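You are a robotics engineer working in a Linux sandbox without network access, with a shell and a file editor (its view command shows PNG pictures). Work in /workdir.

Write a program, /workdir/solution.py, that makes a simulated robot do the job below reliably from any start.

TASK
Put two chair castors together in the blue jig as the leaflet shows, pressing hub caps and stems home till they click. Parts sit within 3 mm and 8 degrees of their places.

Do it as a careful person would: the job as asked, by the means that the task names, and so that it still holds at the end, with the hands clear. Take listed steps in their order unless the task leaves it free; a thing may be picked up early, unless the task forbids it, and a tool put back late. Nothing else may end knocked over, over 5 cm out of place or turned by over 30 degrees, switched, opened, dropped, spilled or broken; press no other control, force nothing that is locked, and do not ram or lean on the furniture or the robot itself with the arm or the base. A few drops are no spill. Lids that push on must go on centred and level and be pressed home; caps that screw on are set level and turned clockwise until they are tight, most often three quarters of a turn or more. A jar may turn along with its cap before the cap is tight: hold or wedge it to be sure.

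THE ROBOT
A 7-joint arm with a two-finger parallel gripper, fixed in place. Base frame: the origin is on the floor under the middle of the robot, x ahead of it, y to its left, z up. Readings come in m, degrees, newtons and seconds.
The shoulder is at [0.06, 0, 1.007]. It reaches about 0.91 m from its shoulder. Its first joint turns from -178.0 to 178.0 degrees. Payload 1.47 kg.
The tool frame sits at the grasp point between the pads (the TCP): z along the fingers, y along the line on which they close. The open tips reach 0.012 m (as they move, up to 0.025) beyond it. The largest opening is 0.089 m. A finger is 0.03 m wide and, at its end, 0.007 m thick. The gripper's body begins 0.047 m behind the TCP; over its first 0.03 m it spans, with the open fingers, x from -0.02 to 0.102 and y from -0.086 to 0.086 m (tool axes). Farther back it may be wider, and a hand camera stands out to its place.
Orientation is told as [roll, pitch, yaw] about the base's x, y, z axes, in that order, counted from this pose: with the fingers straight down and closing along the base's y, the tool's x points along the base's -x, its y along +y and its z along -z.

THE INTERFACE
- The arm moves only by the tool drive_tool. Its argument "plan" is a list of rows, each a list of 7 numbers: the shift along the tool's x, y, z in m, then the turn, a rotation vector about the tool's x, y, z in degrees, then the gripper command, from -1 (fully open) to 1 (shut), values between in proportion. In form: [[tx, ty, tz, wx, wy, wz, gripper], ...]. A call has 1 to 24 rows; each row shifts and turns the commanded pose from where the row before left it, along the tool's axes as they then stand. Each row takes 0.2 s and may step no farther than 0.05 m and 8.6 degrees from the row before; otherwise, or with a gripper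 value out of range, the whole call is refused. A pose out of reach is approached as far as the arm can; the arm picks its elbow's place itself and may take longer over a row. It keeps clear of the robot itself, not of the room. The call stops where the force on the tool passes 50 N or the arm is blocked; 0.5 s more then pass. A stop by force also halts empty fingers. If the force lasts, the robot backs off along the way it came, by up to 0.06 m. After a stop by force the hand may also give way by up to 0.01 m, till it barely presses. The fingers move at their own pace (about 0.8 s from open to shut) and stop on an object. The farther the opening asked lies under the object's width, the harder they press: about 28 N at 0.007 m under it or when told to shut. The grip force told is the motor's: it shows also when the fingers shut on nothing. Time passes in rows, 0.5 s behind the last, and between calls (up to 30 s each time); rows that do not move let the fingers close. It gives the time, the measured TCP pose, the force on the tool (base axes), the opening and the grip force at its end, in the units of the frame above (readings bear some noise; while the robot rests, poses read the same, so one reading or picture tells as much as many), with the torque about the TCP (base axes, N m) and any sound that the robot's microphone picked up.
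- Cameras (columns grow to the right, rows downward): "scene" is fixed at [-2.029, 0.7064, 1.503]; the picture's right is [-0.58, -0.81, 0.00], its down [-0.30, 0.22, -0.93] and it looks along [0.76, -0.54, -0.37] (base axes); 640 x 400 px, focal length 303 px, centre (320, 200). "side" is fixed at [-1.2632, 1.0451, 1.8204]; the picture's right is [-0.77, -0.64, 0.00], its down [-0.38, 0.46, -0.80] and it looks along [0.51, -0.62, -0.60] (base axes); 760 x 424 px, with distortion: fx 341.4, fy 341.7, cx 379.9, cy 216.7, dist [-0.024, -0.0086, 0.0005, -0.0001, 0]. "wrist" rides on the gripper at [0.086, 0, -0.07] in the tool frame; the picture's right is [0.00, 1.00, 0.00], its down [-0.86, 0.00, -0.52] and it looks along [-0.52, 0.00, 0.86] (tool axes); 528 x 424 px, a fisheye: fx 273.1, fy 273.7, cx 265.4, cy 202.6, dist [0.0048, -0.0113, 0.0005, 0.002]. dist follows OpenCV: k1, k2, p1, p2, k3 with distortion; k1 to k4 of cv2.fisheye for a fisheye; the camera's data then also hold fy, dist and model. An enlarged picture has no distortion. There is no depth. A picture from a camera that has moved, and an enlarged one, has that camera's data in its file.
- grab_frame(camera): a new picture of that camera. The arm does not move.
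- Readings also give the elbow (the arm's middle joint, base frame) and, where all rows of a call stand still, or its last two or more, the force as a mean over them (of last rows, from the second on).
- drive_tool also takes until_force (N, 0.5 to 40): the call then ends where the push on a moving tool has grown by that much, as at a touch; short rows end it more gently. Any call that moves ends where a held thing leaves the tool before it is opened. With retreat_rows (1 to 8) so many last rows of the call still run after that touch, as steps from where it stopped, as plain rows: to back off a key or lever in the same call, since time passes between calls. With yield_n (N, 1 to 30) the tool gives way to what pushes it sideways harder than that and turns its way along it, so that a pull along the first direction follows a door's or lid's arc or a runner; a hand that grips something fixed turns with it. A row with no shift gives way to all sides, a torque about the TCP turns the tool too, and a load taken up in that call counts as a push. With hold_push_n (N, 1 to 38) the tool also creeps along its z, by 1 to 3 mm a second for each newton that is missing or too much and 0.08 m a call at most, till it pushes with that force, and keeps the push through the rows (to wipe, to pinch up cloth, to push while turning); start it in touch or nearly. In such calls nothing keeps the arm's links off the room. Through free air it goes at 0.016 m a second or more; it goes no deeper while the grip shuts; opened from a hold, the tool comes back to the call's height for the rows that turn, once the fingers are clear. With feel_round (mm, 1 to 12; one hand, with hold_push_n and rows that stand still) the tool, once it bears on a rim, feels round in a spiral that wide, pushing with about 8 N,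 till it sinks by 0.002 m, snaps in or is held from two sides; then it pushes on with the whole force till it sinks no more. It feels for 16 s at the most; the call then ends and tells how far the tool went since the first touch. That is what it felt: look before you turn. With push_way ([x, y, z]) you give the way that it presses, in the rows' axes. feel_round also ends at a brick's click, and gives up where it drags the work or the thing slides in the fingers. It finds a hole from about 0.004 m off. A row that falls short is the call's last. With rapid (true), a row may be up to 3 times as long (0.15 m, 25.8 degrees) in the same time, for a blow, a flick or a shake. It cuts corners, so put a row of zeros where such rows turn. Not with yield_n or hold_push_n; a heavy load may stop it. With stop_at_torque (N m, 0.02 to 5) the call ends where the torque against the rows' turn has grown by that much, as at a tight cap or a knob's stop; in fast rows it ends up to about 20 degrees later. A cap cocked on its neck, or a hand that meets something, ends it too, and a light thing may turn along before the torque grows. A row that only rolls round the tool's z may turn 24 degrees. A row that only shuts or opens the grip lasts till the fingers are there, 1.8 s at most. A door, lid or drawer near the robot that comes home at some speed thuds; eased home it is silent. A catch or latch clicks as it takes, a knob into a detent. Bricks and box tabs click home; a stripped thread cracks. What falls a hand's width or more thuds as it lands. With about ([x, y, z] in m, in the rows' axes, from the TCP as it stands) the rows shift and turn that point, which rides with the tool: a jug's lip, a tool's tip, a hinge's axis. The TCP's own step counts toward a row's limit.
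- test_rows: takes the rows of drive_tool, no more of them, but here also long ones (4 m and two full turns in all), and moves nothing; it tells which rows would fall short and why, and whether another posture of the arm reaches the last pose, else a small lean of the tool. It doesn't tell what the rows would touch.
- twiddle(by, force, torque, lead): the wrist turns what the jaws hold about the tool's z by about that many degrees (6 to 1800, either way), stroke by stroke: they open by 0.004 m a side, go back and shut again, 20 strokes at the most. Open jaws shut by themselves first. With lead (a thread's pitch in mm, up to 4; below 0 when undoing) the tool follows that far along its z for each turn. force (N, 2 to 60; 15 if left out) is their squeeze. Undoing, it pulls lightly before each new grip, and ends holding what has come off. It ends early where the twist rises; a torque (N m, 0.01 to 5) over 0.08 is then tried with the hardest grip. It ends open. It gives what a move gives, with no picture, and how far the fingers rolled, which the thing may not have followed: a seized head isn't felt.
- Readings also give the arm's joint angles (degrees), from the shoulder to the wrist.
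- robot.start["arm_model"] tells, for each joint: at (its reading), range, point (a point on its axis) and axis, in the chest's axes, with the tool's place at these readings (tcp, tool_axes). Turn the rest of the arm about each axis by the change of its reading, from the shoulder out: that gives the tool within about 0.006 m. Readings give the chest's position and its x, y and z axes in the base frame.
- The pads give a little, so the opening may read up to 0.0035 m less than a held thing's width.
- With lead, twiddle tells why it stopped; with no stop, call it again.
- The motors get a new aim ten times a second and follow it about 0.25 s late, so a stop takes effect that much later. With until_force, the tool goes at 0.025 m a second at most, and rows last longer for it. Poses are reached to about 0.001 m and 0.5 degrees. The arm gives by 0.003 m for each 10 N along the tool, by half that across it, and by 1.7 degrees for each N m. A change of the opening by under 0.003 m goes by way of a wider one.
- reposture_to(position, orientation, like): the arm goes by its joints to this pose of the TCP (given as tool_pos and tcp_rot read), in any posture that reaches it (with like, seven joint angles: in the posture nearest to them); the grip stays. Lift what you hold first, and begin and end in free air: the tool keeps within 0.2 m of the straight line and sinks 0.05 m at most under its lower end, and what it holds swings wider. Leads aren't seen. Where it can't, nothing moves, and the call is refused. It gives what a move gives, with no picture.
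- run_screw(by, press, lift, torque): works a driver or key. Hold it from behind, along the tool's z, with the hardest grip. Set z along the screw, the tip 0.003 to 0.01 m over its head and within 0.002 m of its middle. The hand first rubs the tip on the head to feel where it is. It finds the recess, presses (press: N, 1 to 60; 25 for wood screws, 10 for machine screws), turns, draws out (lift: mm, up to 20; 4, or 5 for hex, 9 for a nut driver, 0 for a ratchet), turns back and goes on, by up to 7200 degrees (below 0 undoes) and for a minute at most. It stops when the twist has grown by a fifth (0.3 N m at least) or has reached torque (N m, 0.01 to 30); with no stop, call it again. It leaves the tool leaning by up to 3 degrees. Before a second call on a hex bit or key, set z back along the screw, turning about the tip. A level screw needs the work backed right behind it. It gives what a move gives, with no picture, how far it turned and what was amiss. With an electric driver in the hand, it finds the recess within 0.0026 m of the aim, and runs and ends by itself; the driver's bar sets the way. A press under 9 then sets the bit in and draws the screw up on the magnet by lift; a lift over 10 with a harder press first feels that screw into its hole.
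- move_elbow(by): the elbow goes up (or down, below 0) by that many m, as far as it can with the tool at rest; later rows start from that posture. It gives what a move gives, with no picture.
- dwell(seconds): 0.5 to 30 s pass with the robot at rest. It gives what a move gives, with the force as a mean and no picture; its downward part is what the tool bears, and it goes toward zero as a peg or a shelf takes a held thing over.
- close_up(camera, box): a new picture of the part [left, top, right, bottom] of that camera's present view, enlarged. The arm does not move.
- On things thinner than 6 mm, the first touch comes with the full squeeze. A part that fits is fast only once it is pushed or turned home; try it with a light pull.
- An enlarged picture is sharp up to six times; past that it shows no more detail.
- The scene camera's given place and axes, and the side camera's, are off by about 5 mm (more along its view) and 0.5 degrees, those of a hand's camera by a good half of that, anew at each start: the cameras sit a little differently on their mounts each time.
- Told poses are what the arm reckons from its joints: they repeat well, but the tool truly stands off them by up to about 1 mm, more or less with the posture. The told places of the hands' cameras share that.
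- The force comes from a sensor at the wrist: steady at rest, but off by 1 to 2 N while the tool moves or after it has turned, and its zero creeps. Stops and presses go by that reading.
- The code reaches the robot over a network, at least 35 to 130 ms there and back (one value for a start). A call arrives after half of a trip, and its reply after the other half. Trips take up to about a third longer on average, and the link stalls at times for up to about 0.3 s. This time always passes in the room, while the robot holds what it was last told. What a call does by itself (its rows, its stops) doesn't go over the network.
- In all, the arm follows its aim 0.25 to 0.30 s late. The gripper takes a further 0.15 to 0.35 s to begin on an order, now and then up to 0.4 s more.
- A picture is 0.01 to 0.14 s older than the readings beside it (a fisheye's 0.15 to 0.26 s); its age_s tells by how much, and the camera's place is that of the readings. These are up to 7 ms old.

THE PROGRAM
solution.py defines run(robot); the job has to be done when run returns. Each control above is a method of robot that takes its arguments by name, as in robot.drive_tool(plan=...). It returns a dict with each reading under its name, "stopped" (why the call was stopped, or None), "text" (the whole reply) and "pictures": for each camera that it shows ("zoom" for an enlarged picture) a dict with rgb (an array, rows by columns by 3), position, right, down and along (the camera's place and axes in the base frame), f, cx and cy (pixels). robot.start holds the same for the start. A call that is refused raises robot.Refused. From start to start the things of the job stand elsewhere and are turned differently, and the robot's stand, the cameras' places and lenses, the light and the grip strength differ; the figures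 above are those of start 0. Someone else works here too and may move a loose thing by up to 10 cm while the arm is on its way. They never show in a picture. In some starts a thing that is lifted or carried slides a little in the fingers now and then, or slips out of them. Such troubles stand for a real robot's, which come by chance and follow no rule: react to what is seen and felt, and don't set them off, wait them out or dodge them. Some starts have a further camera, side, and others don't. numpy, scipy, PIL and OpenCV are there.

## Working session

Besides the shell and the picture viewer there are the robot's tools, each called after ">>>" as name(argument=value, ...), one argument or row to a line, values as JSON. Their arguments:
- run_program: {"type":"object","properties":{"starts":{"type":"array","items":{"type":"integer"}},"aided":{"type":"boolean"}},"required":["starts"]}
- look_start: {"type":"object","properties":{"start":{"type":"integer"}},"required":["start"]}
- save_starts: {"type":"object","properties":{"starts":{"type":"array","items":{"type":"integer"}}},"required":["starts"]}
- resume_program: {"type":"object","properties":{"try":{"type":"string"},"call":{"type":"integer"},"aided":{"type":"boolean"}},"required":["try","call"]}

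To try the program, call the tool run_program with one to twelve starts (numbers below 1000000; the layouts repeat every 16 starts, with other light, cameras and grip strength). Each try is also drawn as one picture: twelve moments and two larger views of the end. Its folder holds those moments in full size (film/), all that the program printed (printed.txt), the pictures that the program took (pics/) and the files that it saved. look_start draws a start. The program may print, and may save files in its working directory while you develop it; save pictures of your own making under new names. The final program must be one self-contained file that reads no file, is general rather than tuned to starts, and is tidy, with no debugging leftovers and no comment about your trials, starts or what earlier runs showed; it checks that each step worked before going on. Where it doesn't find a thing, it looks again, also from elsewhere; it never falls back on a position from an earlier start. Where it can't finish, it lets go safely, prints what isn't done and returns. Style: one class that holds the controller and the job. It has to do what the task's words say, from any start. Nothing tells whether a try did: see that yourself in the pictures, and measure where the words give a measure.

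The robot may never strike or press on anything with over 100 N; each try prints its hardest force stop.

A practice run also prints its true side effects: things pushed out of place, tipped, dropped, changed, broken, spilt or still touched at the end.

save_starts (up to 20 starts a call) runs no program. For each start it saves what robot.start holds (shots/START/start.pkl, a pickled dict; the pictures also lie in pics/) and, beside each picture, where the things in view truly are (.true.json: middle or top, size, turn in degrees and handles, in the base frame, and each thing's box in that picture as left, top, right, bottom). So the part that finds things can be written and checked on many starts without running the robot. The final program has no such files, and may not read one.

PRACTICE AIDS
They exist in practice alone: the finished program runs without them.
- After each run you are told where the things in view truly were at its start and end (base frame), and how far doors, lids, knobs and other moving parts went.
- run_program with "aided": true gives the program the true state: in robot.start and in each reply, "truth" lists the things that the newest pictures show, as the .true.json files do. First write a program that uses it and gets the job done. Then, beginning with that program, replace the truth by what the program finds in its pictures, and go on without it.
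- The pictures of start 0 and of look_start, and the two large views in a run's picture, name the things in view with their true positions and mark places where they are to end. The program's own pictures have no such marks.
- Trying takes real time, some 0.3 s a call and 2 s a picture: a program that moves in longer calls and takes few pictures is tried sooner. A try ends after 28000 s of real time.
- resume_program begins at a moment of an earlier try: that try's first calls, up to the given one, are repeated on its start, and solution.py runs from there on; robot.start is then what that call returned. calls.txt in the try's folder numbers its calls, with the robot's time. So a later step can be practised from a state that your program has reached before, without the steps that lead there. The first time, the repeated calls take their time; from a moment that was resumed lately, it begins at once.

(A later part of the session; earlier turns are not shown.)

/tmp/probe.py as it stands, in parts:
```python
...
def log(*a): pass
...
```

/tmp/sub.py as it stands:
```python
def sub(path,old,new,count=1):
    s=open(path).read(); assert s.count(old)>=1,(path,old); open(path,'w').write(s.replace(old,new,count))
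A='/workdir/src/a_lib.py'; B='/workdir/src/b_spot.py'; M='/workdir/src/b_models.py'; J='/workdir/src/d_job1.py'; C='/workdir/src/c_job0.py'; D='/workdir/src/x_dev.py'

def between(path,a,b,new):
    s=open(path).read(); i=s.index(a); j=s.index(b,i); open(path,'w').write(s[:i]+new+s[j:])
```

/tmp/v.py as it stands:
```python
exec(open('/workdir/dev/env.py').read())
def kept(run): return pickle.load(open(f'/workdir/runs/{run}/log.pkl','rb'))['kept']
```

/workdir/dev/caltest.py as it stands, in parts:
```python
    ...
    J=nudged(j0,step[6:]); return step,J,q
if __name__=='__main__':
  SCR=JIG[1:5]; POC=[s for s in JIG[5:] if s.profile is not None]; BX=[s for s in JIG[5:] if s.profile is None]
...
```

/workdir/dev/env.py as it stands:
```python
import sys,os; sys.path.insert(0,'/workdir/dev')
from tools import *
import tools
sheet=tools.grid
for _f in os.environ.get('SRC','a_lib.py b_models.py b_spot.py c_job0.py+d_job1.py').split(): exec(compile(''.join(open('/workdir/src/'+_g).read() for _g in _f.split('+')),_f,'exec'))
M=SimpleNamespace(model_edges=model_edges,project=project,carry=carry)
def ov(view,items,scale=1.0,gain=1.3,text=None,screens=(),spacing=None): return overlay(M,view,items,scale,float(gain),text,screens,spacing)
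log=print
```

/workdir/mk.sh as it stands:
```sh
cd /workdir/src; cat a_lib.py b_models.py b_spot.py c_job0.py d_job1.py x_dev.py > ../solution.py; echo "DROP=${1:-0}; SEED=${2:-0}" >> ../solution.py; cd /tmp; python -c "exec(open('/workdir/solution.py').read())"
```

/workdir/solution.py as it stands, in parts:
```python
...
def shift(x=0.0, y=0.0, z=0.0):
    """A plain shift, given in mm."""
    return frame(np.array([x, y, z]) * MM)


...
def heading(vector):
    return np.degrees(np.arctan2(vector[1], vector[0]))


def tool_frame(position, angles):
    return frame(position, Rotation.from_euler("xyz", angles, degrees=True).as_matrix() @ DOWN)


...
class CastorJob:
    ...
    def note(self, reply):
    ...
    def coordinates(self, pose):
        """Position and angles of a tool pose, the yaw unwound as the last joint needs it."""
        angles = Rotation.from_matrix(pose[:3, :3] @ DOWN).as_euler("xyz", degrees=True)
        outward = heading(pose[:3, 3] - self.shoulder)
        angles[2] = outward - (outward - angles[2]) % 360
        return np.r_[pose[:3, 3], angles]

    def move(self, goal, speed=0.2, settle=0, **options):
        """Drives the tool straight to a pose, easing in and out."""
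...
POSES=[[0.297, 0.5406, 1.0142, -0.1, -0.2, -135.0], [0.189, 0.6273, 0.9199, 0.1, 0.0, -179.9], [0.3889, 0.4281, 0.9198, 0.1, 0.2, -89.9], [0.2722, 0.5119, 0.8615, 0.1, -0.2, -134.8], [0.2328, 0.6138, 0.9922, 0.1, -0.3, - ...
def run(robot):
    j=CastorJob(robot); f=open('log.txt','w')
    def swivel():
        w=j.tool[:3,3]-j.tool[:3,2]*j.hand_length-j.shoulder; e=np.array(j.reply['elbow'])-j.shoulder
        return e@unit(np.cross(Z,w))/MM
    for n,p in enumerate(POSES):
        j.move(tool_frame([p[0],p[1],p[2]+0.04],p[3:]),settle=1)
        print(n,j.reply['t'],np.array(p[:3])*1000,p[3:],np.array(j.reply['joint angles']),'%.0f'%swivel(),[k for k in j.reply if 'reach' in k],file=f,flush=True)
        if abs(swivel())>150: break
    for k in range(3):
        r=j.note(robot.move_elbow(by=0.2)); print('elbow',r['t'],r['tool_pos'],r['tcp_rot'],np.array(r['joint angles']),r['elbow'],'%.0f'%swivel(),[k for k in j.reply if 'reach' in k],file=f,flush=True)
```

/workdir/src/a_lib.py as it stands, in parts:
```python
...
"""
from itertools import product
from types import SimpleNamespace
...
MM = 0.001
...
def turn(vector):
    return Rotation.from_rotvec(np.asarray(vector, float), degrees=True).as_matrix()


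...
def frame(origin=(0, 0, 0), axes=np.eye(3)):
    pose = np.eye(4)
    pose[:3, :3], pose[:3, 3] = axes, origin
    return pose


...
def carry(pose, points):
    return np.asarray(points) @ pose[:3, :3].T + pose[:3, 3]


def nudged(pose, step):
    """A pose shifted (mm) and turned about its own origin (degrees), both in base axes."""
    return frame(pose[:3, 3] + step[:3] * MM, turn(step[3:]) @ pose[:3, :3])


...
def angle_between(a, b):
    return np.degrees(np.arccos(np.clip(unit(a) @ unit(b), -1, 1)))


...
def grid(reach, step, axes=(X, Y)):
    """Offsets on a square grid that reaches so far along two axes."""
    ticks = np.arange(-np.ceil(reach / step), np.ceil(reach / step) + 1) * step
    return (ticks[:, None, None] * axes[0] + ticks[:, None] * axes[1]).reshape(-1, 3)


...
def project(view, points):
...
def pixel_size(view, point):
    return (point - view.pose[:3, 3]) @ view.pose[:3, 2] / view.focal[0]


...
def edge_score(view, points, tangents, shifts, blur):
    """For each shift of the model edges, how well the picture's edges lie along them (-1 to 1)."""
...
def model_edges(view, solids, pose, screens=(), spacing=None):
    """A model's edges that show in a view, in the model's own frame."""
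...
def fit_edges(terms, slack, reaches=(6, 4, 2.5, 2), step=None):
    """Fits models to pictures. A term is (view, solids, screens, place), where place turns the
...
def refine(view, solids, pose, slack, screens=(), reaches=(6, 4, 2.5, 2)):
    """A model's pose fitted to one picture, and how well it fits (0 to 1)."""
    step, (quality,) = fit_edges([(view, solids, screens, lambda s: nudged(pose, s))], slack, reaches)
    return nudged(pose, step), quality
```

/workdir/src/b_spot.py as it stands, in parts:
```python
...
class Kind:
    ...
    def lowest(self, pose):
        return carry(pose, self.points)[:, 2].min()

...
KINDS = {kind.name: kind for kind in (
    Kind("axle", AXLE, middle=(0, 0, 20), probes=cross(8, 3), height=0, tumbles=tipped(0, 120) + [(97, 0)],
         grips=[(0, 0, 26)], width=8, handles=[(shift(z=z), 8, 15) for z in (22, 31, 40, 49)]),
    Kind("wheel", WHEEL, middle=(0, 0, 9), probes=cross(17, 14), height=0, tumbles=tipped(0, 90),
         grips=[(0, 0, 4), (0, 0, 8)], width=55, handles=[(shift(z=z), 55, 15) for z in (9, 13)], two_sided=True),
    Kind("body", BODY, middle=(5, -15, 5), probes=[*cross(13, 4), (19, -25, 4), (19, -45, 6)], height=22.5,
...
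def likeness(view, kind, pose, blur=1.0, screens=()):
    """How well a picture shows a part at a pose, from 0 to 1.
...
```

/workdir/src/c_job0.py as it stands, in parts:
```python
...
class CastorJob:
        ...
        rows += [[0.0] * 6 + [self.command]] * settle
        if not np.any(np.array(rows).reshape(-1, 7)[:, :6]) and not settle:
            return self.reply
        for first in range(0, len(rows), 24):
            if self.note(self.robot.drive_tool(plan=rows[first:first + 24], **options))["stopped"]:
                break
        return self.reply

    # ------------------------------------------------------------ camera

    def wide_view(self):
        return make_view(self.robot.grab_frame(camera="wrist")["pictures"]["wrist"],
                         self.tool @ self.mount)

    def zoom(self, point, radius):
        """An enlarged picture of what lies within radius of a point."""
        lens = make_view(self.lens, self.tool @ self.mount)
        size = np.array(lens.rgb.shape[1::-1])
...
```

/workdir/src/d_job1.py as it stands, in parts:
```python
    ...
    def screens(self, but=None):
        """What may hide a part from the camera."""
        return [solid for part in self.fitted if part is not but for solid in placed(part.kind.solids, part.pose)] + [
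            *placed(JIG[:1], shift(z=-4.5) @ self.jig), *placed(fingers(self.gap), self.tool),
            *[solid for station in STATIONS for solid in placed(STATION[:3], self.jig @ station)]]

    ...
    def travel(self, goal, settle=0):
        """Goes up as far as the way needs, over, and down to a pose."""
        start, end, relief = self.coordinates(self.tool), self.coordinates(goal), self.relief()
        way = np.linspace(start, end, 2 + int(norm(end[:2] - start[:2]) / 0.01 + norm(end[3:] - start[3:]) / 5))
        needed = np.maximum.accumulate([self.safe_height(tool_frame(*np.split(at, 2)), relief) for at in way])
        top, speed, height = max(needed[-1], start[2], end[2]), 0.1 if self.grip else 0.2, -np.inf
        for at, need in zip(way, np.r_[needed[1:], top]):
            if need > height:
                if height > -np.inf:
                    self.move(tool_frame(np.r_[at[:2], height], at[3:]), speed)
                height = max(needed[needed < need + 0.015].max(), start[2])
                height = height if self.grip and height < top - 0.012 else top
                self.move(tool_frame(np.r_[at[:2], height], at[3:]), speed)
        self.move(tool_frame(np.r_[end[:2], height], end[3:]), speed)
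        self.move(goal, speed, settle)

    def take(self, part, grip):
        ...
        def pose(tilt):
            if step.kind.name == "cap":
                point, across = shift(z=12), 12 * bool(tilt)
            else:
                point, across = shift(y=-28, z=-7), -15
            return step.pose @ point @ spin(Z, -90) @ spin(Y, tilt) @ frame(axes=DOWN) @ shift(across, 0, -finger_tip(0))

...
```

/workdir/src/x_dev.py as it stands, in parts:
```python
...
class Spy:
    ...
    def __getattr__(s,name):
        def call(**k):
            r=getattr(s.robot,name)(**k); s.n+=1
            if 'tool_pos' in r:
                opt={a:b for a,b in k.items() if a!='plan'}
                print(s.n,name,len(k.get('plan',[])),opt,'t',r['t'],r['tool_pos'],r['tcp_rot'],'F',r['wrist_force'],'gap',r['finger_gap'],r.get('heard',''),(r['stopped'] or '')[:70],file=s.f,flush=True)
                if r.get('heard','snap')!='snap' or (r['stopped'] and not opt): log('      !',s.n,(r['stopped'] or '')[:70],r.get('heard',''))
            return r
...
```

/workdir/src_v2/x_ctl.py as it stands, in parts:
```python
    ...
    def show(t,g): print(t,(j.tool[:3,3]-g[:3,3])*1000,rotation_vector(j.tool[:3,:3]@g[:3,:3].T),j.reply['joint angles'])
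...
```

```bash
cd /workdir && cat runs/019_start2/log.txt
```

```text
0 4.6 [ 297.   540.6 1014.2] [-0.1, -0.2, -135.0] [68.  23.7 -2.5 71.4  1.1 85.  20.5] 3 []
1 7.1 [189.  627.3 919.9] [0.1, 0.0, -179.9] [83.6 36.  -8.2 68.1  5.1 76.3 75.6] 13 []
2 10.7 [388.9 428.1 919.8] [0.1, 0.2, -89.9] [ 54.7  13.6  -2.7 101.    1.   65.4 -38.5] 3 []
3 13.2 [272.2 511.9 861.5] [0.1, -0.2, -134.8] [ 71.5  20.1  -4.3 102.    1.2  58.7  21.8] 6 []
4 15.4 [232.8 613.8 992.2] [0.1, -0.3, -134.8] [74.9 37.3 -1.2 53.8  0.9 89.2 28.9] 2 []
5 17.7 [ 88.3 687.5 992.2] [-10.0, 11.3, -135.9] [88.2 32.1 -0.8 66.8  0.4 66.1 42.5] 1 []
6 19.7 [-35.6 627.6 992.3] [0.2, 0.1, -135.0] [97.7 36.2  2.  55.5 -1.7 88.8 54.6] -2 []
7 21.9 [106.1 485.4 991.8] [0.1, 0.1, -135.0] [ 85.8   1.7  -1.3 104.3   0.1  74.1  39.5] -0 []
8 24.2 [247.8 344.3 991.5] [0.1, 0.1, -134.9] [ 78.7 -17.1 -15.1 123.1  -4.6  73.5  20.6] -24 []
9 26.6 [390.  203.4 992.7] [0.1, 0.1, -135.0] [ 69.  -21.2 -31.8 123.8 -11.5  74.8  -2.9] -61 []
10 28.9 [516.9 331.4 991.3] [0.0, 0.0, -134.9] [ 64.   20.1 -34.9  84.3  11.5  79.1 -16.4] 40 []
11 31.3 [374.5 472.7 992.6] [0.1, 0.0, -134.9] [ 80.1  19.9 -29.5  83.3   9.7  79.2   5.3] 33 []
12 33.4 [218.2 441.3 991.6] [0.1, 0.1, -134.9] [ 91.7  -2.2 -21.  108.6  -1.   73.4  26.1] -4 []
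13 35.2 [243.2 467.9 895.6] [0.1, 0.0, -134.9] [ 93.7   8.8 -26.3 112.9   4.3  59.3  20.4] 18 []
14 37.3 [247.1 344.3 992.4] [-0.1, -0.1, -134.9] [ 92.1 -19.3 -26.3 123.4  -9.   74.   24.5] -46 []
15 39.7 [105.2 486.7 992.7] [-0.1, -0.2, -134.9] [ 98.6   2.3 -14.1 103.4   0.7  74.7  39.3] 3 []
16 42.4 [374.4 473.2 992.7] [-0.2, -0.2, -135.0] [ 77.9  20.3 -27.5  82.3   9.9  80.    5.2] 32 []
17 44.6 [233.2 613.9 991.4] [-0.1, -0.2, -135.0] [ 85.7  39.1 -22.1  52.9  13.8  90.6  23.4] 26 []
18 48.0 [389.9 203.9 993. ] [-0.2, -0.1, -135.0] [ 77.2 -23.6 -38.6 123.8 -14.4  75.1  -0.3] -80 []
19 50.3 [517.7 331.5 992.6] [-0.2, -0.2, -135.0] [ 70.3  22.9 -44.2  83.1  16.   80.7 -19.4] 54 []
20 54.7 [-35.8 626.3 989.5] [-0.1, -0.2, -135.0] [111.7  37.3 -23.7  56.9  14.4  88.3  46.9] 28 []
21 56.8 [ 87.9 687.4 992.4] [-9.9, 11.4, -135.8] [104.7  35.2 -27.   65.   16.5  68.8  34.7] 37 []
22 59.6 [262.5 441.7 982.6] [0.2, 0.2, -94.8] [ 92.5   1.1 -27.4 107.    0.6  71.6 -19.8] 2 []
23 62.1 [219.  441.8 950.9] [0.2, -0.3, -135.0] [ 93.4  -0.8 -23.  113.7  -0.3  67.1  25.5] -1 []
24 63.7 [243.8 465.6 901.1] [-0.2, 0.2, -135.0] [ 97.    7.9 -30.  113.2   4.7  59.5  20.2] 17 []
25 65.8 [260.6 598.2 877.4] [-0.3, 0.2, -135.0] [ 89.3  36.6 -25.6  77.4  16.4  69.5  17. ] 44 []
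26 67.4 [229.9 569.2 878. ] [0.1, 0.3, -134.9] [ 94.6  28.3 -26.4  90.1  13.3  64.5  20.4] 43 []
27 69.2 [202.9 670.7 891.1] [-2.4, 4.2, -135.1] [ 90.8  44.5 -22.   62.4  15.8  70.8  26. ] 34 []
28 70.9 [231.6 708.7 891.9] [0.4, 9.1, -134.4] [ 85.4  58.5 -21.6  37.9  14.2  78.   27.3] 16 []
29 72.5 [261.2 658.5 877.4] [-0.1, 9.3, -134.9] [ 91.   43.4 -26.3  68.9  14.9  63.2  21.4] 44 []
30 74.4 [230.4 568.8 878.5] [-0.4, -0.1, -134.9] [ 93.9  28.  -25.8  90.5  13.5  64.2  19.8] 41 []
31 76.4 [233.8 613.9 991.9] [0.2, -0.2, -135.0] [ 85.7  40.  -22.9  51.7  14.5  91.3  22.8] 25 []
32 77.8 [229.8 676.6 992.4] [-2.1, 4.4, -135.1] [ 79.   57.7 -19.6  19.8  17.2  99.9  27.1] -0 ['out of reach, approached as far as the arm can']
33 81.4 [281.7 676.4 883.4] [-9.9, -2.4, 150.1] [ 85.6  47.1 -24.6  61.3  20.2  65.3  92.7] 38 []
34 84.9 [261.2 716.8 868.2] [0.3, 20.9, -160.1] [ 89.1  58.7 -23.4  45.    2.1  67.7  57.7] 22 []
35 89.5 [316.1 338.8 992.2] [0.0, 50.9, 100.2] [113.7  36.8 -63.1  85.2  -7.2 109.5 124.9] 109 []
36 96.0 [247.6 345.5 991.3] [-0.4, -0.2, -134.9] [151.3 -56.3 -59.6 119.5 -45.9  95.   57.2] -229 []
elbow 97.7 [0.2479, 0.3457, 1.0311] [-0.4, -0.1, -134.7] [101.7 -20.6 -34.8 123.1 -11.6  74.4  26.6] [0.102, -0.055, 1.296] -63 ['out of reach, approached as far as the arm can']
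elbow 99.0 [0.2477, 0.3458, 1.0308] [-0.4, -0.1, -134.8] [ 79.2 -17.2 -15.7 123.4  -4.3  73.2  20.2] [0.0671, -0.0399, 1.3018] -25 ['out of reach, approached as far as the arm can']
elbow 99.9 [0.2478, 0.3457, 1.0309] [-0.4, -0.1, -134.8] [ 79.3 -17.2 -15.7 123.4  -4.4  73.2  20.2] [0.0671, -0.0399, 1.3018] -25 ['out of reach, approached as far as the arm can']
```

```bash
cd /workdir && python - <<'P'
s=open('solution.py').read()
i=s.index('    for n,p in enumerate(POSES):')
s=s[:i]+'''    def show(tag): 
        r=j.reply; print(tag,r['t'],r['tool_pos'],r['tcp_rot'],np.array(r['joint angles']),r['elbow'],'%.0f'%swivel(),[(k,r[k]) for k in r if 'reach' in k],file=f,flush=True)
    for n in (0,8,9,10,17,18,19,34,35,36,35,36,9,36,13,5,6):
        p=POSES[n]; j.move(tool_frame([p[0],p[1],p[2]+0.04],p[3:]),settle=1); show(n)
        if any('reach' in k for k in j.reply): break
    j.note(robot.drive_tool(plan=[[0,0,0,0,0,0,-1]])); show('zero')
    j.note(robot.move_elbow(by=0.2)); show('elbow')
    j.move(shift(z=30)@j.tool,settle=1); show('up')
    j.note(robot.move_elbow(by=0.2)); show('elbow')
    h=heading(j.tool[:3,3]-j.shoulder)
    try:
        r=j.note(robot.reposture_to(position=j.reply['tool_pos'],orientation=j.reply['tcp_rot'],like=[h,0,0,110,0,70,h-180-j.coordinates(j.tool)[5]])); show('reposture'); print(r['text'],file=f)
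    except robot.Refused as e: print('refused',e,file=f)
    f.close()
'''
open('solution.py','w').write(s)
P
```

```text
(no output)
```

>>> run_program(
  starts=[2],
)

```text
start 2: the program ran to its end; ended at 67 s after 25 calls; force stops 0; side effects: none; picture: runs/020_start2/film.png
truly, at the start (base frame, m): castor axle middle [0.231, 0.708, 0.759], turned 75.0 degrees; grey castor wheel middle [0.06, 0.552, 0.739], turned -45.0 degrees; grey castor wheel middle [-0.02, 0.585, 0.739], turned -148.0 degrees; castor body middle [0.107, 0.656, 0.757], turned -18.0 degrees; brake disc middle [0.121, 0.453, 0.752], turned -42.0 degrees; castor axle middle [0.244, 0.467, 0.759], turned -60.0 degrees; grey castor wheel middle [0.343, 0.224, 0.739], turned 7.0 degrees; grey castor wheel middle [0.444, 0.302, 0.739], turned -120.0 degrees; castor body middle [0.464, 0.434, 0.757], turned -43.0 degrees; brake disc middle [0.214, 0.371, 0.752], turned -42.0 degrees; hub cap middle [0.365, 0.363, 0.736], turned -46.0 degrees; castor stem middle [0.1, 0.494, 0.758], turned -42.0 degrees; hub cap middle [0.315, 0.4, 0.736], turned 167.0 degrees; castor stem middle [0.256, 0.354, 0.758], turned -42.0 degrees; castor parts board middle [0.178, 0.424, 0.743], turned -42.0 degrees; body rest middle [0.468, 0.438, 0.745], turned -43.0 degrees
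truly, at the end (base frame, m): castor axle middle [0.231, 0.708, 0.759], turned 75.0 degrees; grey castor wheel middle [0.06, 0.552, 0.739], turned -45.0 degrees; grey castor wheel middle [-0.02, 0.585, 0.739], turned -148.0 degrees; castor body middle [0.107, 0.656, 0.757], turned -18.0 degrees; brake disc middle [0.121, 0.453, 0.752], turned -42.0 degrees; castor axle middle [0.244, 0.467, 0.759], turned -60.0 degrees; grey castor wheel middle [0.343, 0.224, 0.739], turned 7.0 degrees; grey castor wheel middle [0.444, 0.302, 0.739], turned -120.0 degrees; castor body middle [0.464, 0.434, 0.757], turned -43.0 degrees; brake disc middle [0.214, 0.371, 0.752], turned -42.0 degrees; hub cap middle [0.365, 0.363, 0.736], turned -46.0 degrees; castor stem middle [0.1, 0.494, 0.758], turned -42.0 degrees; hub cap middle [0.315, 0.4, 0.736], turned 167.0 degrees; castor stem middle [0.256, 0.354, 0.758], turned -42.0 degrees; phone middle [0.023, 0.803, 0.812], turned 45.0 degrees; display tablet middle [-0.01, 0.836, 0.811], turned 45.0 degrees
```

```bash
cd /workdir && cat runs/020_start2/log.txt
```

```text
0 4.6 [0.2973, 0.5396, 1.054] [-0.1, -0.1, -134.9] [68.  23.7 -2.5 71.4  1.1 85.  20.5] [0.124, 0.1531, 1.254] 3 []
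8 7.1 [0.2479, 0.3447, 1.0314] [0.0, -0.1, -134.8] [ 69.2 -16.7  -6.9 123.4  -2.   73.3  18.1] [0.0541, -0.0349, 1.303] -11 []
9 9.5 [0.3898, 0.2034, 1.0323] [0.0, -0.1, -134.8] [ 60.1 -19.6 -24.5 124.   -8.3  74.2  -6. ] [0.0518, -0.057, 1.2991] -44 []
10 11.8 [0.5167, 0.3304, 1.0316] [-0.1, -0.1, -134.8] [ 56.7  18.8 -25.7  84.1   8.3  79.  -14.6] [0.1562, 0.1038, 1.269] 28 []
17 15.2 [0.2331, 0.6145, 1.0302] [-0.1, -0.2, -134.8] [ 81.4  37.5 -13.2  54.6   8.1  88.8  25.5] [0.1051, 0.2151, 1.208] 15 []
18 18.7 [0.3895, 0.2032, 1.0334] [0.0, -0.1, -134.8] [ 69.1 -21.4 -31.9 123.8 -11.5  75.   -3.1] [0.063, -0.0708, 1.2959] -62 []
19 20.9 [0.5184, 0.3306, 1.0329] [-0.1, -0.1, -134.8] [ 63.7  20.6 -35.1  83.3  11.9  79.9 -17. ] [0.1509, 0.115, 1.2661] 40 []
34 24.7 [0.2626, 0.717, 0.9081] [0.6, 21.0, -160.4] [ 91.8  59.5 -30.1  45.6   8.2  67.6  56.1] [0.077, 0.2759, 1.1159] 30 []
35 29.4 [0.3164, 0.3388, 1.0315] [0.0, 50.9, 100.3] [116.2  42.4 -70.   84.2  -2.8 109.8 120.3] [0.011, 0.211, 1.211] 127 []
36 36.7 [0.2474, 0.3453, 1.0309] [-0.8, 0.0, -134.7] [109.4 -23.3 -40.9 123.2 -14.8  74.9  29.4] [0.1189, -0.0629, 1.2919] -82 []
35 43.2 [0.3159, 0.3389, 1.033] [0.2, 51.1, 100.1] [ 86.1  25.2 -22.8  82.4 -21.5 115.4 139.7] [0.092, 0.167, 1.2512] 36 []
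36 49.7 [0.248, 0.3459, 1.0313] [-0.8, -0.1, -134.9] [108.7 -22.7 -40.4 123.  -14.3  74.9  29.2] [0.117, -0.0608, 1.293] -79 []
9 52.2 [0.3899, 0.2032, 1.0336] [0.4, -0.1, -134.7] [ 98.2 -33.3 -52.4 122.5 -26.6  80.6  10.4] [0.1201, -0.127, 1.2699] -139 []
36 54.7 [0.2482, 0.3458, 1.0318] [-0.4, 0.0, -134.8] [108.2 -22.4 -39.8 122.8 -14.3  75.1  29. ] [0.1149, -0.0602, 1.293] -77 []
13 56.8 [0.2435, 0.4672, 0.9341] [-0.1, -0.1, -134.8] [112.3  11.2 -46.4 112.8   9.5  59.8  16.4] [0.0601, 0.1, 1.2871] 37 []
5 59.6 [0.0875, 0.6884, 1.033] [-9.9, 11.3, -135.9] [109.5  36.6 -35.2  65.3  22.5  69.1  32.1] [0.0189, 0.207, 1.217] 49 []
6 61.6 [-0.0343, 0.6274, 1.0326] [0.0, 0.5, -135.0] [117.2  38.8 -34.   56.7  20.2  89.3  44.4] [-0.0131, 0.2071, 1.208] 41 []
zero 62.5 [-0.034, 0.6275, 1.0324] [0.0, 0.4, -135.0] [117.2  38.8 -34.   56.7  20.2  89.3  44.4] [-0.0131, 0.2071, 1.208] 41 []
elbow 63.6 [-0.0347, 0.6274, 1.0322] [0.0, 0.4, -135.0] [109.9  36.4 -19.8  57.1  11.3  87.9  48.4] [0.0042, 0.2069, 1.214] 24 [('out of reach, approached as far as the arm can', 'row 1')]
up 64.7 [-0.0344, 0.6268, 1.0627] [-0.1, 0.5, -135.1] [108.   38.7 -19.2  48.   11.6  94.5  48.9] [0.008, 0.216, 1.2049] 19 []
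elbow 65.7 [-0.0345, 0.6268, 1.0622] [0.0, 0.4, -135.0] [108.   38.8 -19.2  47.9  11.6  94.5  48.9] [0.008, 0.217, 1.2039] 19 [('out of reach, approached as far as the arm can', 'row 1')]
reposture 66.9 [-0.035, 0.627, 1.0619] [0.1, 0.4, -135.0] [97.9 37.9  1.7 47.9 -1.4 94.  54.2] [0.0281, 0.2191, 1.2061] -2 []
t: 66.9
tool_pos: [-0.035, 0.627, 1.0619]
tcp_rot: [0.1, 0.4, -135.0]
wrist_force: [-0.9, -0.2, 0.7]
torque: [0.03, -0.12, 0.02]
finger_gap: 0.0888
grasp_force: 0.0
joint angles: [97.9, 37.9, 1.7, 47.9, -1.4, 94.0, 54.2]
elbow: [0.0281, 0.2191, 1.2061]
chest position: [0.0, -0.0001, 1.007]
chest axes: [[1.0, 0.0, 0.0], [0.0, 1.0, 0.0], [0.0, 0.0, 1.0]]
```

```bash
cd /workdir && python - <<'P'
exec(open('/tmp/sub.py').read())
sub(C,'''    # ------------------------------------------------------------ camera
''','''    def raise_elbow(self):
        """Puts the elbow back on top, as it creeps sideways over many moves. Needs free air round the tool."""
        if abs(self.reply["joint angles"][2]) < 20:
            return
        joints = self.note(self.robot.move_elbow(by=0.3))["joint angles"]
        if not self.grip:
            like = [joints[0] + joints[2] * float(np.cos(np.radians(joints[1]))), joints[1], 0, *joints[3:]]
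            with suppress(self.robot.Refused):
                self.note(self.robot.reposture_to(position=self.reply["tool_pos"], orientation=self.reply["tcp_rot"],
                                                  like=like))

    # ------------------------------------------------------------ camera
''')
sub(A,'from itertools','from contextlib import suppress\nfrom itertools')
sub(J,'''        self.move(tool_frame(np.r_[end[:2], height], end[3:]), speed)
''','''        self.move(tool_frame(np.r_[end[:2], height], end[3:]), speed)
        self.raise_elbow()
''')
sub(D,"'gap',r['finger_gap'],","'gap',r['finger_gap'],'J',r['joint angles'],'SHORT' if any('reach' in q for q in r) else '',")
P
cat > /tmp/fk.py <<'P'
import pickle,numpy as np
from scipy.spatial.transform import Rotation as R
m=pickle.load(open('/workdir/shots/2/start.pkl','rb'))['arm_model']
def fk(q):
    T=np.eye(4)
    for a,p,d in zip(m['axis'],m['point'],np.array(q)-m['at']):
        r=R.from_rotvec(np.array(a)*d,degrees=True).as_matrix(); S=np.eye(4); S[:3,:3]=r; S[:3,3]=np.array(p)-r@p; T=T@S
    return T[:3,:3]@m['tcp']+T[:3,3]
for a,b in (([108,38.8,-19.2,47.9,11.6,94.5,48.9],[97.9,37.9,1.7,47.9,-1.4,94.0,54.2]),([101.7,-20.6,-34.8,123.1,-11.6,74.4,26.6],[62,-16.5,0,123.4,0,73.2,16.5]),([93.7,8.8,-26.3,112.9,4.3,59.3,20.4],[71,8,0,113,0,59,25])):
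    a,b=np.array(a),np.array(b); print([np.round((fk(a+f*(b-a))-fk(a)*(1-f)-fk(b)*f)*1000,1) for f in (.25,.5,.75)])
P
python /tmp/fk.py
```

```text
[array([ 0.3, -0.2, -2.4]), array([ 0.4, -0.3, -3.2]), array([ 0.3, -0.3, -2.4])]
[array([-0.1, -1.2,  6. ]), array([-0.4, -1.6,  7.8]), array([-0.4, -1.1,  5.6])]
[array([-0. , -0.2, -1.5]), array([-0.1, -0.3, -2. ]), array([-0.1, -0.2, -1.4])]
```

```bash
cd /workdir && grep -n "examine\|seek" runs/016_start9/log.txt | tail -32 | cut -c1-150; cat dev/tools.py | head -60
```

```text
22:   seek axle 0 [-79.3  30.   49.8] merit 0.50
23:   examine axle [-70.6  10.5  -4. ] merit 0.88 tilt 0 low 12.2 first 0.25
24:   seek axle 0 [-70.6  10.5  16. ] merit 0.88
26:   seek axle 0 [-301.6 -113.    -1.2] merit 0.60
27:   examine axle [-280.6 -114.7   -4.2] merit 0.69 tilt 98 low 0.5 first 0.61
35:   seek axle 0 [150.8 -51.7   7.8] merit 0.85
55:   seek wheel 0 [203.8 -94.5   2.8] merit 0.68
56:   examine wheel [201.7 -97.5  -5.7] merit 0.86 tilt 23 low 0.6 first 0.87
100:   seek disc 40 [  64.  -185.    -1.9] merit 0.76
101:   examine disc [  61.7 -179.9    4. ] merit 0.92 tilt 0 low 20.2 first 0.83
138:   seek wheel 0 [ -3.7 -17.2  11.6] merit 0.80
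194:   seek stem 0 [-105.9 -159.4   -1. ] merit 0.76
195:   examine stem [-105.1 -150.8   12. ] merit 0.86 tilt 0 low 19.7 first 0.57
203:   seek stem 0 [-226.2 -154.    16.5] merit 0.65
204:   examine stem [-220.4 -155.7   -5. ] merit 0.48 tilt 12 low -2.4 first 0.47
215:   seek stem 0 [-210.8 -155.8   21. ] merit 0.48
216:   examine stem [-220.1 -154.6   -2.8] merit 0.42 tilt 17 low 2.2 first 0.13
import pickle,json,sys,time,glob
import numpy as np, cv2
from PIL import Image
sys.path.insert(0,'/workdir/dev')
np.set_printoptions(precision=2,suppress=True,linewidth=200)
U=np.array([1,-1,0])/2**.5; V=np.array([1,1,0])/2**.5
def loadpic(path):
    d=json.load(open(path[:-4]+'.json')); d['rgb']=np.array(Image.open(path).convert('RGB'))
    for k in ('position','right','down','along','dist'):
        if k in d: d[k]=np.array(d[k])
    return d
def grid(ims,cols,out='/tmp/a.png',size=None):
    if size: ims=[cv2.resize(i,(size,int(size*i.shape[0]/i.shape[1])),interpolation=cv2.INTER_AREA) for i in ims]
    h=max(i.shape[0] for i in ims); w=max(i.shape[1] for i in ims)
    rows=(len(ims)+cols-1)//cols
    W=np.zeros((rows*h,cols*w,3),np.uint8)
    for k,i in enumerate(ims): W[k//cols*h:k//cols*h+i.shape[0],k%cols*w:k%cols*w+i.shape[1]]=i
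    Image.fromarray(W).save(out)
def overlay(M,view,items,scale=1.5,gain=1.0,text=None,screens=(),spacing=None):
    im=cv2.resize(np.clip(view.rgb*gain,0,255).astype(np.uint8),None,fx=scale,fy=scale,interpolation=cv2.INTER_CUBIC)
    for solids,pose in items:
        p,t=M.model_edges(view,solids,pose,screens,spacing)
        for q in (M.project(view,M.carry(pose,p))+0.5)*scale-0.5:
            if abs(q).max()<5000: cv2.circle(im,(int(q[0]*16),int(q[1]*16)),10,(0,255,0),-1,cv2.LINE_AA,4)
    im=np.ascontiguousarray(im[::-1,::-1])
    if text: cv2.putText(im,text,(5,18),0,0.55,(255,0,0),2)
    return im
```

```bash
cd /workdir && cat > /tmp/5.py <<'P'
exec(open('/tmp/v.py').read())
import glob
cases=[]
for r in sorted(glob.glob('/workdir/runs/01[2-6]_*/log.pkl')):
    d=pickle.load(open(r,'rb')); K=[k for k in d['kept'] if k[0]=='examine']
    for a,b in zip(K[::2],K[1::2]):
        st=[s for s in d['states'] if s[0]<=a[6]][-1]
        cases.append(dict(run=r.split('/')[-2],views=[a[1],b[1]],kind=a[2],pose=a[3],tool=b[4],gap=b[5],call=a[6],state=st))
pickle.dump(cases,open('/tmp/cases.pkl','wb'))
for i,c in enumerate(cases):
    k=KINDS[c['kind']]; jig=c['state'][1]
    if c['kind'] in('stem','axle'): print(i,c['run'],c['kind'],c['call'],carry(inv(jig),c['pose'][:3,3])/MM,'tilt %.0f'%angle_between(c['pose'][:3,k.axes[0]],Z),'low %.1f'%((k.lowest(c['pose'])-jig[2,3])/MM+16))
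print(len(cases))
P
python /tmp/5.py
```

```text
4 015_start2 axle 79 [ 12.91 -90.15  -5.87] tilt 71 low 0.0
5 015_start4 axle 91 [-182.49 -165.78   -6.  ] tilt 30 low 4.9
6 015_start4 axle 101 [-105.43 -119.74    5.09] tilt 79 low 10.4
7 015_start4 axle 108 [-181.3    -2.41    9.73] tilt 115 low -1.6
8 015_start4 axle 115 [-104.91 -120.24    3.98] tilt 76 low 9.5
9 015_start4 axle 122 [-104.38 -119.48    3.48] tilt 76 low 9.0
10 015_start4 axle 132 [-124.65 -108.79    4.61] tilt 73 low 10.3
11 015_start4 axle 139 [-317.97   83.03   56.64] tilt 63 low 63.3
12 015_start4 axle 149 [-389.3   -90.49   35.98] tilt 116 low 23.5
13 015_start4 axle 156 [-272.19 -176.98   -3.87] tilt 15 low 9.5
14 015_start4 axle 163 [-181.97 -169.41  -10.96] tilt 29 low 0.1
15 015_start4 axle 170 [-369.33 -114.21   52.03] tilt 113 low 42.1
16 015_start4 axle 183 [ 106.49 -123.06    8.63] tilt 82 low 13.9
17 015_start4 axle 193 [ 418.76 -119.25   12.75] tilt 86 low 17.8
18 015_start4 axle 200 [ 181.12 -184.76   -5.78] tilt 29 low 5.2
19 015_start4 axle 210 [365.87  11.42  -2.12] tilt 84 low 3.0
20 015_start4 axle 217 [ 228.12 -106.23   -2.81] tilt 98 low 1.8
21 015_start4 axle 224 [ 466.05 -116.74   21.06] tilt 126 low 0.8
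22 015_start4 axle 231 [208.01  88.18   5.5 ] tilt 30 low 16.4
23 015_start4 axle 241 [ 49.1  108.73  -0.46] tilt 29 low 10.6
24 015_start4 axle 248 [169.08 126.42  -8.24] tilt 64 low -1.7
25 015_start4 axle 255 [122.9  126.16  36.51] tilt 14 low 50.1
26 015_start4 axle 262 [169.4    1.08  14.12] tilt 72 low 19.9
27 015_start4 axle 269 [232.3  -96.6   34.39] tilt 104 low 32.5
28 015_start4 axle 276 [131.65 118.18  33.08] tilt 30 low 43.9
144 015_start9 axle 77 [  31.09 -103.95   -5.72] tilt 77 low -0.2
147 015_start9 stem 686 [ 354.11 -128.86   38.03] tilt 88 low 45.9
148 016_start10 axle 101 [-222.83  -16.99   -4.46] tilt 0 low 11.5
160 016_start10 stem 761 [ -33.08 -108.89   -5.1 ] tilt 114 low -0.3
161 016_start10 stem 824 [ 209.78 -193.58   -8.88] tilt 85 low -1.2
162 016_start2 axle 147 [-161.85   72.02   -6.08] tilt 99 low -2.6
163 016_start2 axle 173 [ 146.78 -129.16   -3.83] tilt 98 low 0.5
201 016_start9 axle 99 [-70.55  10.48  -3.78] tilt 0 low 12.2
202 016_start9 axle 114 [-280.55 -114.74   -3.72] tilt 98 low 0.5
205 016_start9 stem 595 [-105.13 -150.77   11.77] tilt 91 low 19.7
206 016_start9 stem 621 [-220.45 -155.73   -7.4 ] tilt 78 low -2.4
207 016_start9 stem 715 [-220.15 -154.57   -0.65] tilt 73 low 2.2
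208
```

```bash
cd /workdir && cat > /tmp/6.py <<'P'
exec(open('/tmp/v.py').read())
cases=pickle.load(open('/tmp/cases.pkl','rb'))
ims=[]
for i in (160,161,206,207,162,163):
    c=cases[i]; k=KINDS[c['kind']]
    for v in c['views']:
        p=project(v,carry(c['pose'],k.middle)); h=int(0.04/pixel_size(v,c['pose'][:3,3]))
        im=ov(v,[(k.solids,c['pose'])],1.0,1.2,spacing=2.5*MM)
        H,W=im.shape[:2]; x,y=int(W-p[0]),int(H-p[1]); im=cv2.copyMakeBorder(im,300,300,300,300,0)[y+300-h:y+300+h,x+300-h:x+300+h]
        im=cv2.resize(im,(400,400),interpolation=cv2.INTER_CUBIC); cv2.putText(im,str(i),(5,18),0,0.6,(255,0,0),2); ims.append(im)
sheet(ims,4)
print(v.rgb.shape)
P
python /tmp/6.py
```

```text
(528, 528, 3)
```

View /tmp/a.png

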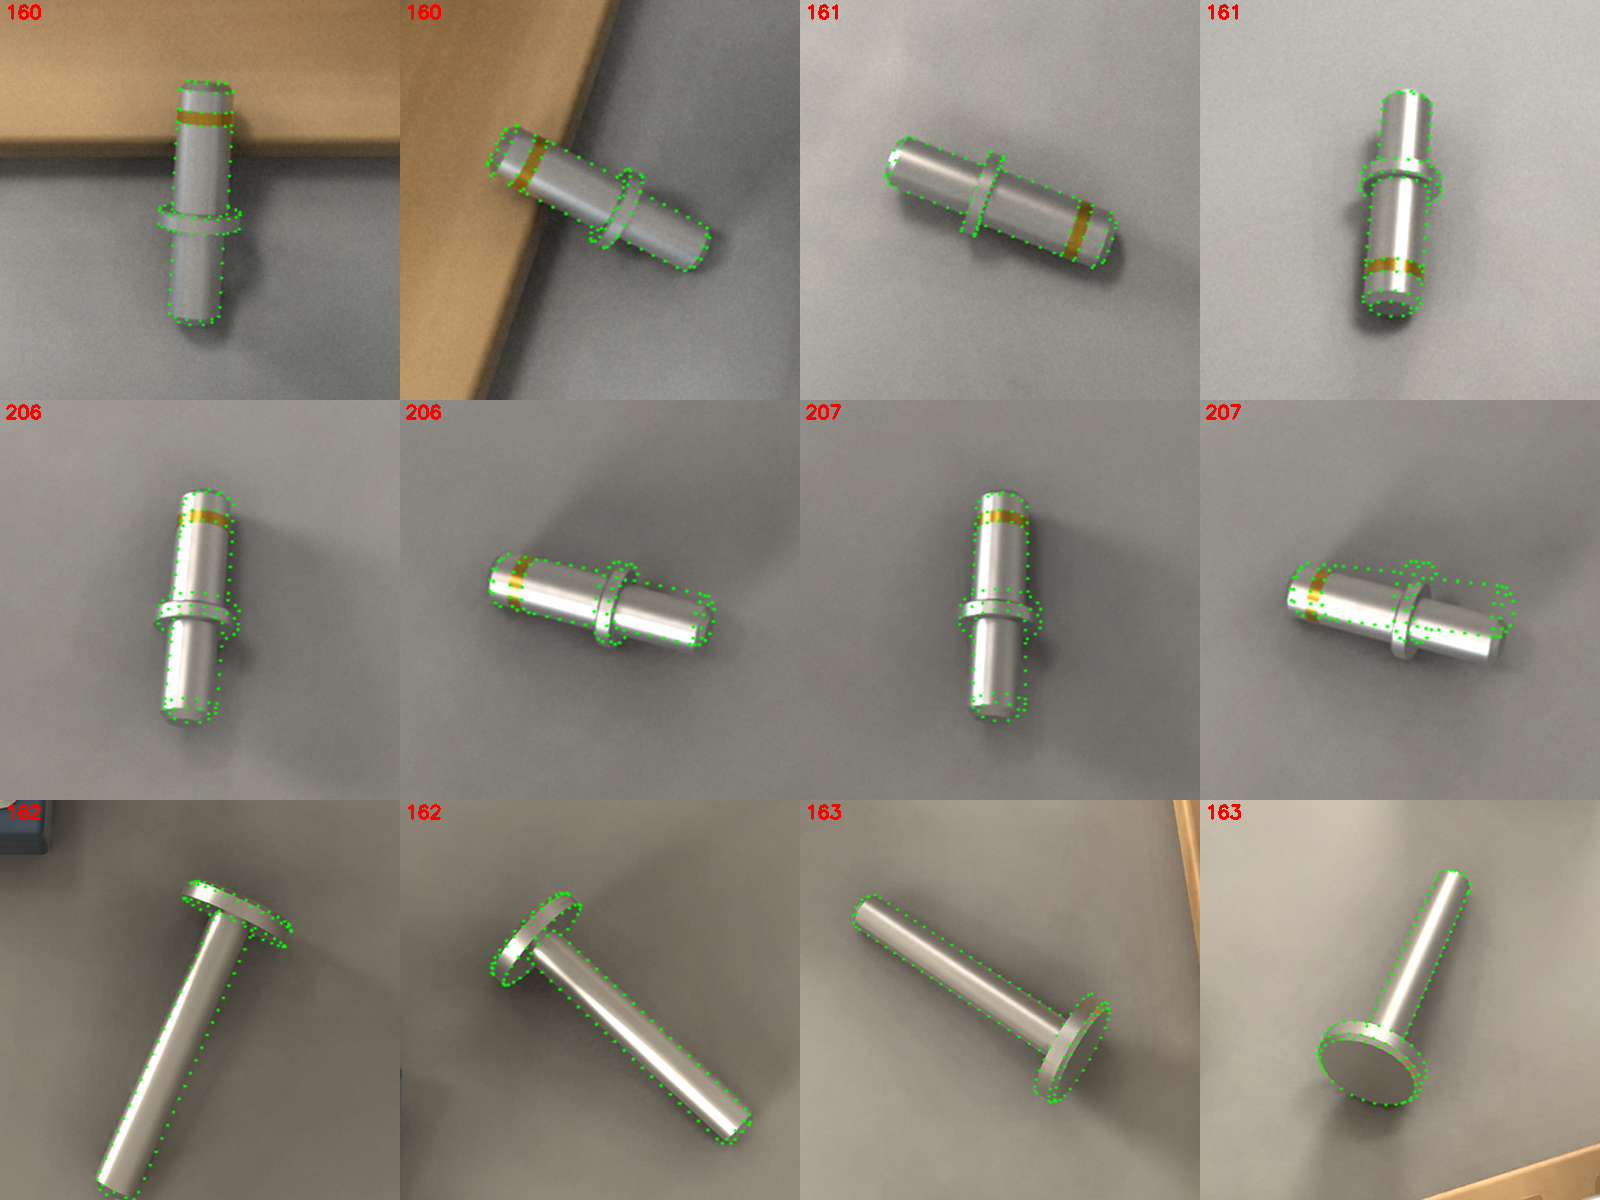

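```bash
cd /workdir && cat > /tmp/7.py <<'P'
exec(open('/tmp/v.py').read())
cases=pickle.load(open('/tmp/cases.pkl','rb'))
def job(c):
    j=CastorJob.__new__(CastorJob); n,j.jig,j.mount,j.grey,parts,fitted=c['state']
    j.fitted=[SimpleNamespace(kind=KINDS[k],pose=p) for k,p in fitted]; j.parts=[]; j.tool=c['tool']; j.gap=c['gap']; j.table=j.jig[2,3]-0.016
    return j
def polish(views,kind,pose,screens,pace):
    shifts=(grid(4*pace*MM,pace*MM)[:,None]+np.arange(-4,5)[:,None]*Z*pace*MM).reshape(-1,3)
    edges=[model_edges(view,kind.solids,pose,screens,1.5*MM) for view in views]
    best=(-9,None)
    for swing in grid(4*pace,2*pace,np.delete(np.eye(3),kind.axes[-1],0)):
        guess=pose@frame(kind.middle,turn(swing))@frame(-kind.middle)
        scores=sum(edge_score(view,carry(guess,p),t@guess[:3,:3].T,shifts,1.5) for view,(p,t) in zip(views,edges))
        if scores.max()>best[0]: best=(scores.max(),frame(shifts[scores.argmax()])@guess)
    return best[1]
def merit(j,kind,pose,views,screens):
    fits=[(view,*refine(view,kind.solids,pose,[0.5,0.5,0,0,0,0],screens,(3,2))) for view in views]
    return np.mean([(likeness(view,kind,f,1.5,screens),q) for view,f,q in fits])
if __name__=='__main__':
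  ims=[]
  for i in (160,161,206,207,162,163,4,144,202,205,5,6,7,16,20):
    c=cases[i]; k=KINDS[c['kind']]; j=job(c); views=c['views']; sc=j.screens(); pose=c['pose']; t=time.time()
    m0=merit(j,k,pose,views,sc)
    for pace in (1.0,0.5): pose=polish(views,k,pose,sc,pace)
    step,_=fit_edges([(view,k.solids,sc,lambda s: nudged(pose,s)) for view in views],[1,1,1,3,3,3],(3,2,2)); pose=nudged(pose,step)
    print(i,k.name,'%.2f -> %.2f'%(m0,merit(j,k,pose,views,sc)),(pose-c['pose'])[:3,3]/MM,'tilt %.1f'%angle_between(pose[:3,k.axes[0]],Z),'low %.1f'%((k.lowest(pose)-j.table)/MM),'%.1fs'%(time.time()-t))
    if len(ims)<12:
      for v in views:
        p=project(v,carry(pose,k.middle)); h=int(0.04/pixel_size(v,pose[:3,3]))
        im=ov(v,[(k.solids,pose)],1.0,1.2,spacing=2.5*MM)
        H,W=im.shape[:2]; x,y=int(W-p[0]),int(H-p[1]); im=cv2.copyMakeBorder(im,300,300,300,300,0)[y+300-h:y+300+h,x+300-h:x+300+h]
        im=cv2.resize(im,(300,300),interpolation=cv2.INTER_CUBIC); cv2.putText(im,str(i),(5,18),0,0.6,(255,0,0),2); ims.append(im)
  sheet(ims,4)
P
python /tmp/7.py
```

```text
160 stem 0.80 -> 0.80 [-0.01  0.01 -0.04] tilt 113.6 low -0.4 0.6s
161 stem 0.86 -> 0.85 [ 0.04 -0.05  0.07] tilt 84.1 low -1.1 0.6s
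206 stem 0.52 -> 0.79 [ 0.99 -0.25 -0.58] tilt 83.7 low -0.4 0.5s
207 stem 0.42 -> 0.67 [ 0.22 -0.72 -6.86] tilt 81.3 low -1.0 0.6s
162 axle 0.63 -> 0.64 [ 0.53 -0.61  1.32] tilt 99.5 low -1.9 0.4s
163 axle 0.75 -> 0.74 [-0.01 -0.01  0.03] tilt 98.0 low 0.5 0.4sTraceback (most recent call last):
  File "/tmp/7.py", line 23, in <module>
    m0=merit(j,k,pose,views,sc)
  File "/tmp/7.py", line 17, in merit
    fits=[(view,*refine(view,kind.solids,pose,[0.5,0.5,0,0,0,0],screens,(3,2))) for view in views]
                 ~~~~~~^^^^^^^^^^^^^^^^^^^^^^^^^^^^^^^^^^^^^^^^^^^^^^^^^^^^^^^
  File "a_lib.py", line 321, in refine
  File "a_lib.py", line 305, in fit_edges
  File "a_lib.py", line 250, in nearest_edges
  File "a_lib.py", line 223, in edge_maps
AttributeError: 'types.SimpleNamespace' object has no attribute 'mask'
```

```bash
cd /workdir && python - <<'P'
exec(open('/tmp/v.py').read())
cases=pickle.load(open('/tmp/cases.pkl','rb'))
for c in cases:
    for v in c['views']: v.mask=1.0
pickle.dump(cases,open('/tmp/cases.pkl','wb'))
P
python /tmp/7.py
```

```text
160 stem 0.80 -> 0.80 [-0.01  0.01 -0.04] tilt 113.6 low -0.4 0.6s
161 stem 0.86 -> 0.85 [ 0.04 -0.05  0.07] tilt 84.1 low -1.1 0.5s
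206 stem 0.52 -> 0.79 [ 0.99 -0.25 -0.58] tilt 83.7 low -0.4 0.6s
207 stem 0.42 -> 0.67 [ 0.22 -0.72 -6.86] tilt 81.3 low -1.0 0.5s
162 axle 0.63 -> 0.64 [ 0.53 -0.61  1.32] tilt 99.5 low -1.9 0.4s
163 axle 0.75 -> 0.74 [-0.01 -0.01  0.03] tilt 98.0 low 0.5 0.4s
4 axle 0.79 -> 0.79 [0.01 0.   0.04] tilt 70.9 low 0.0 0.4s
144 axle 0.76 -> 0.76 [-0.02 -0.    0.03] tilt 77.4 low -0.2 0.4s
202 axle 0.69 -> 0.68 [-0.01  0.    0.06] tilt 98.0 low 0.6 0.4s
205 stem 0.86 -> 0.86 [0.02 0.01 0.05] tilt 90.6 low 19.7 0.6s
5 axle 0.38 -> 0.37 [-0.25  0.1   0.94] tilt 32.2 low 5.5 0.3s
6 axle 0.24 -> 0.30 [-4.65 -2.05 -4.22] tilt 76.0 low 6.4 0.4s
7 axle 0.22 -> 0.24 [-1.91 -0.8  -4.33] tilt 110.3 low -1.9 0.4s
16 axle 0.35 -> 0.36 [-0.2   1.24  1.9 ] tilt 85.5 low 15.6 0.4s
20 axle 0.30 -> 0.34 [-3.44 -2.89  3.35] tilt 104.2 low -1.1 0.4s
```

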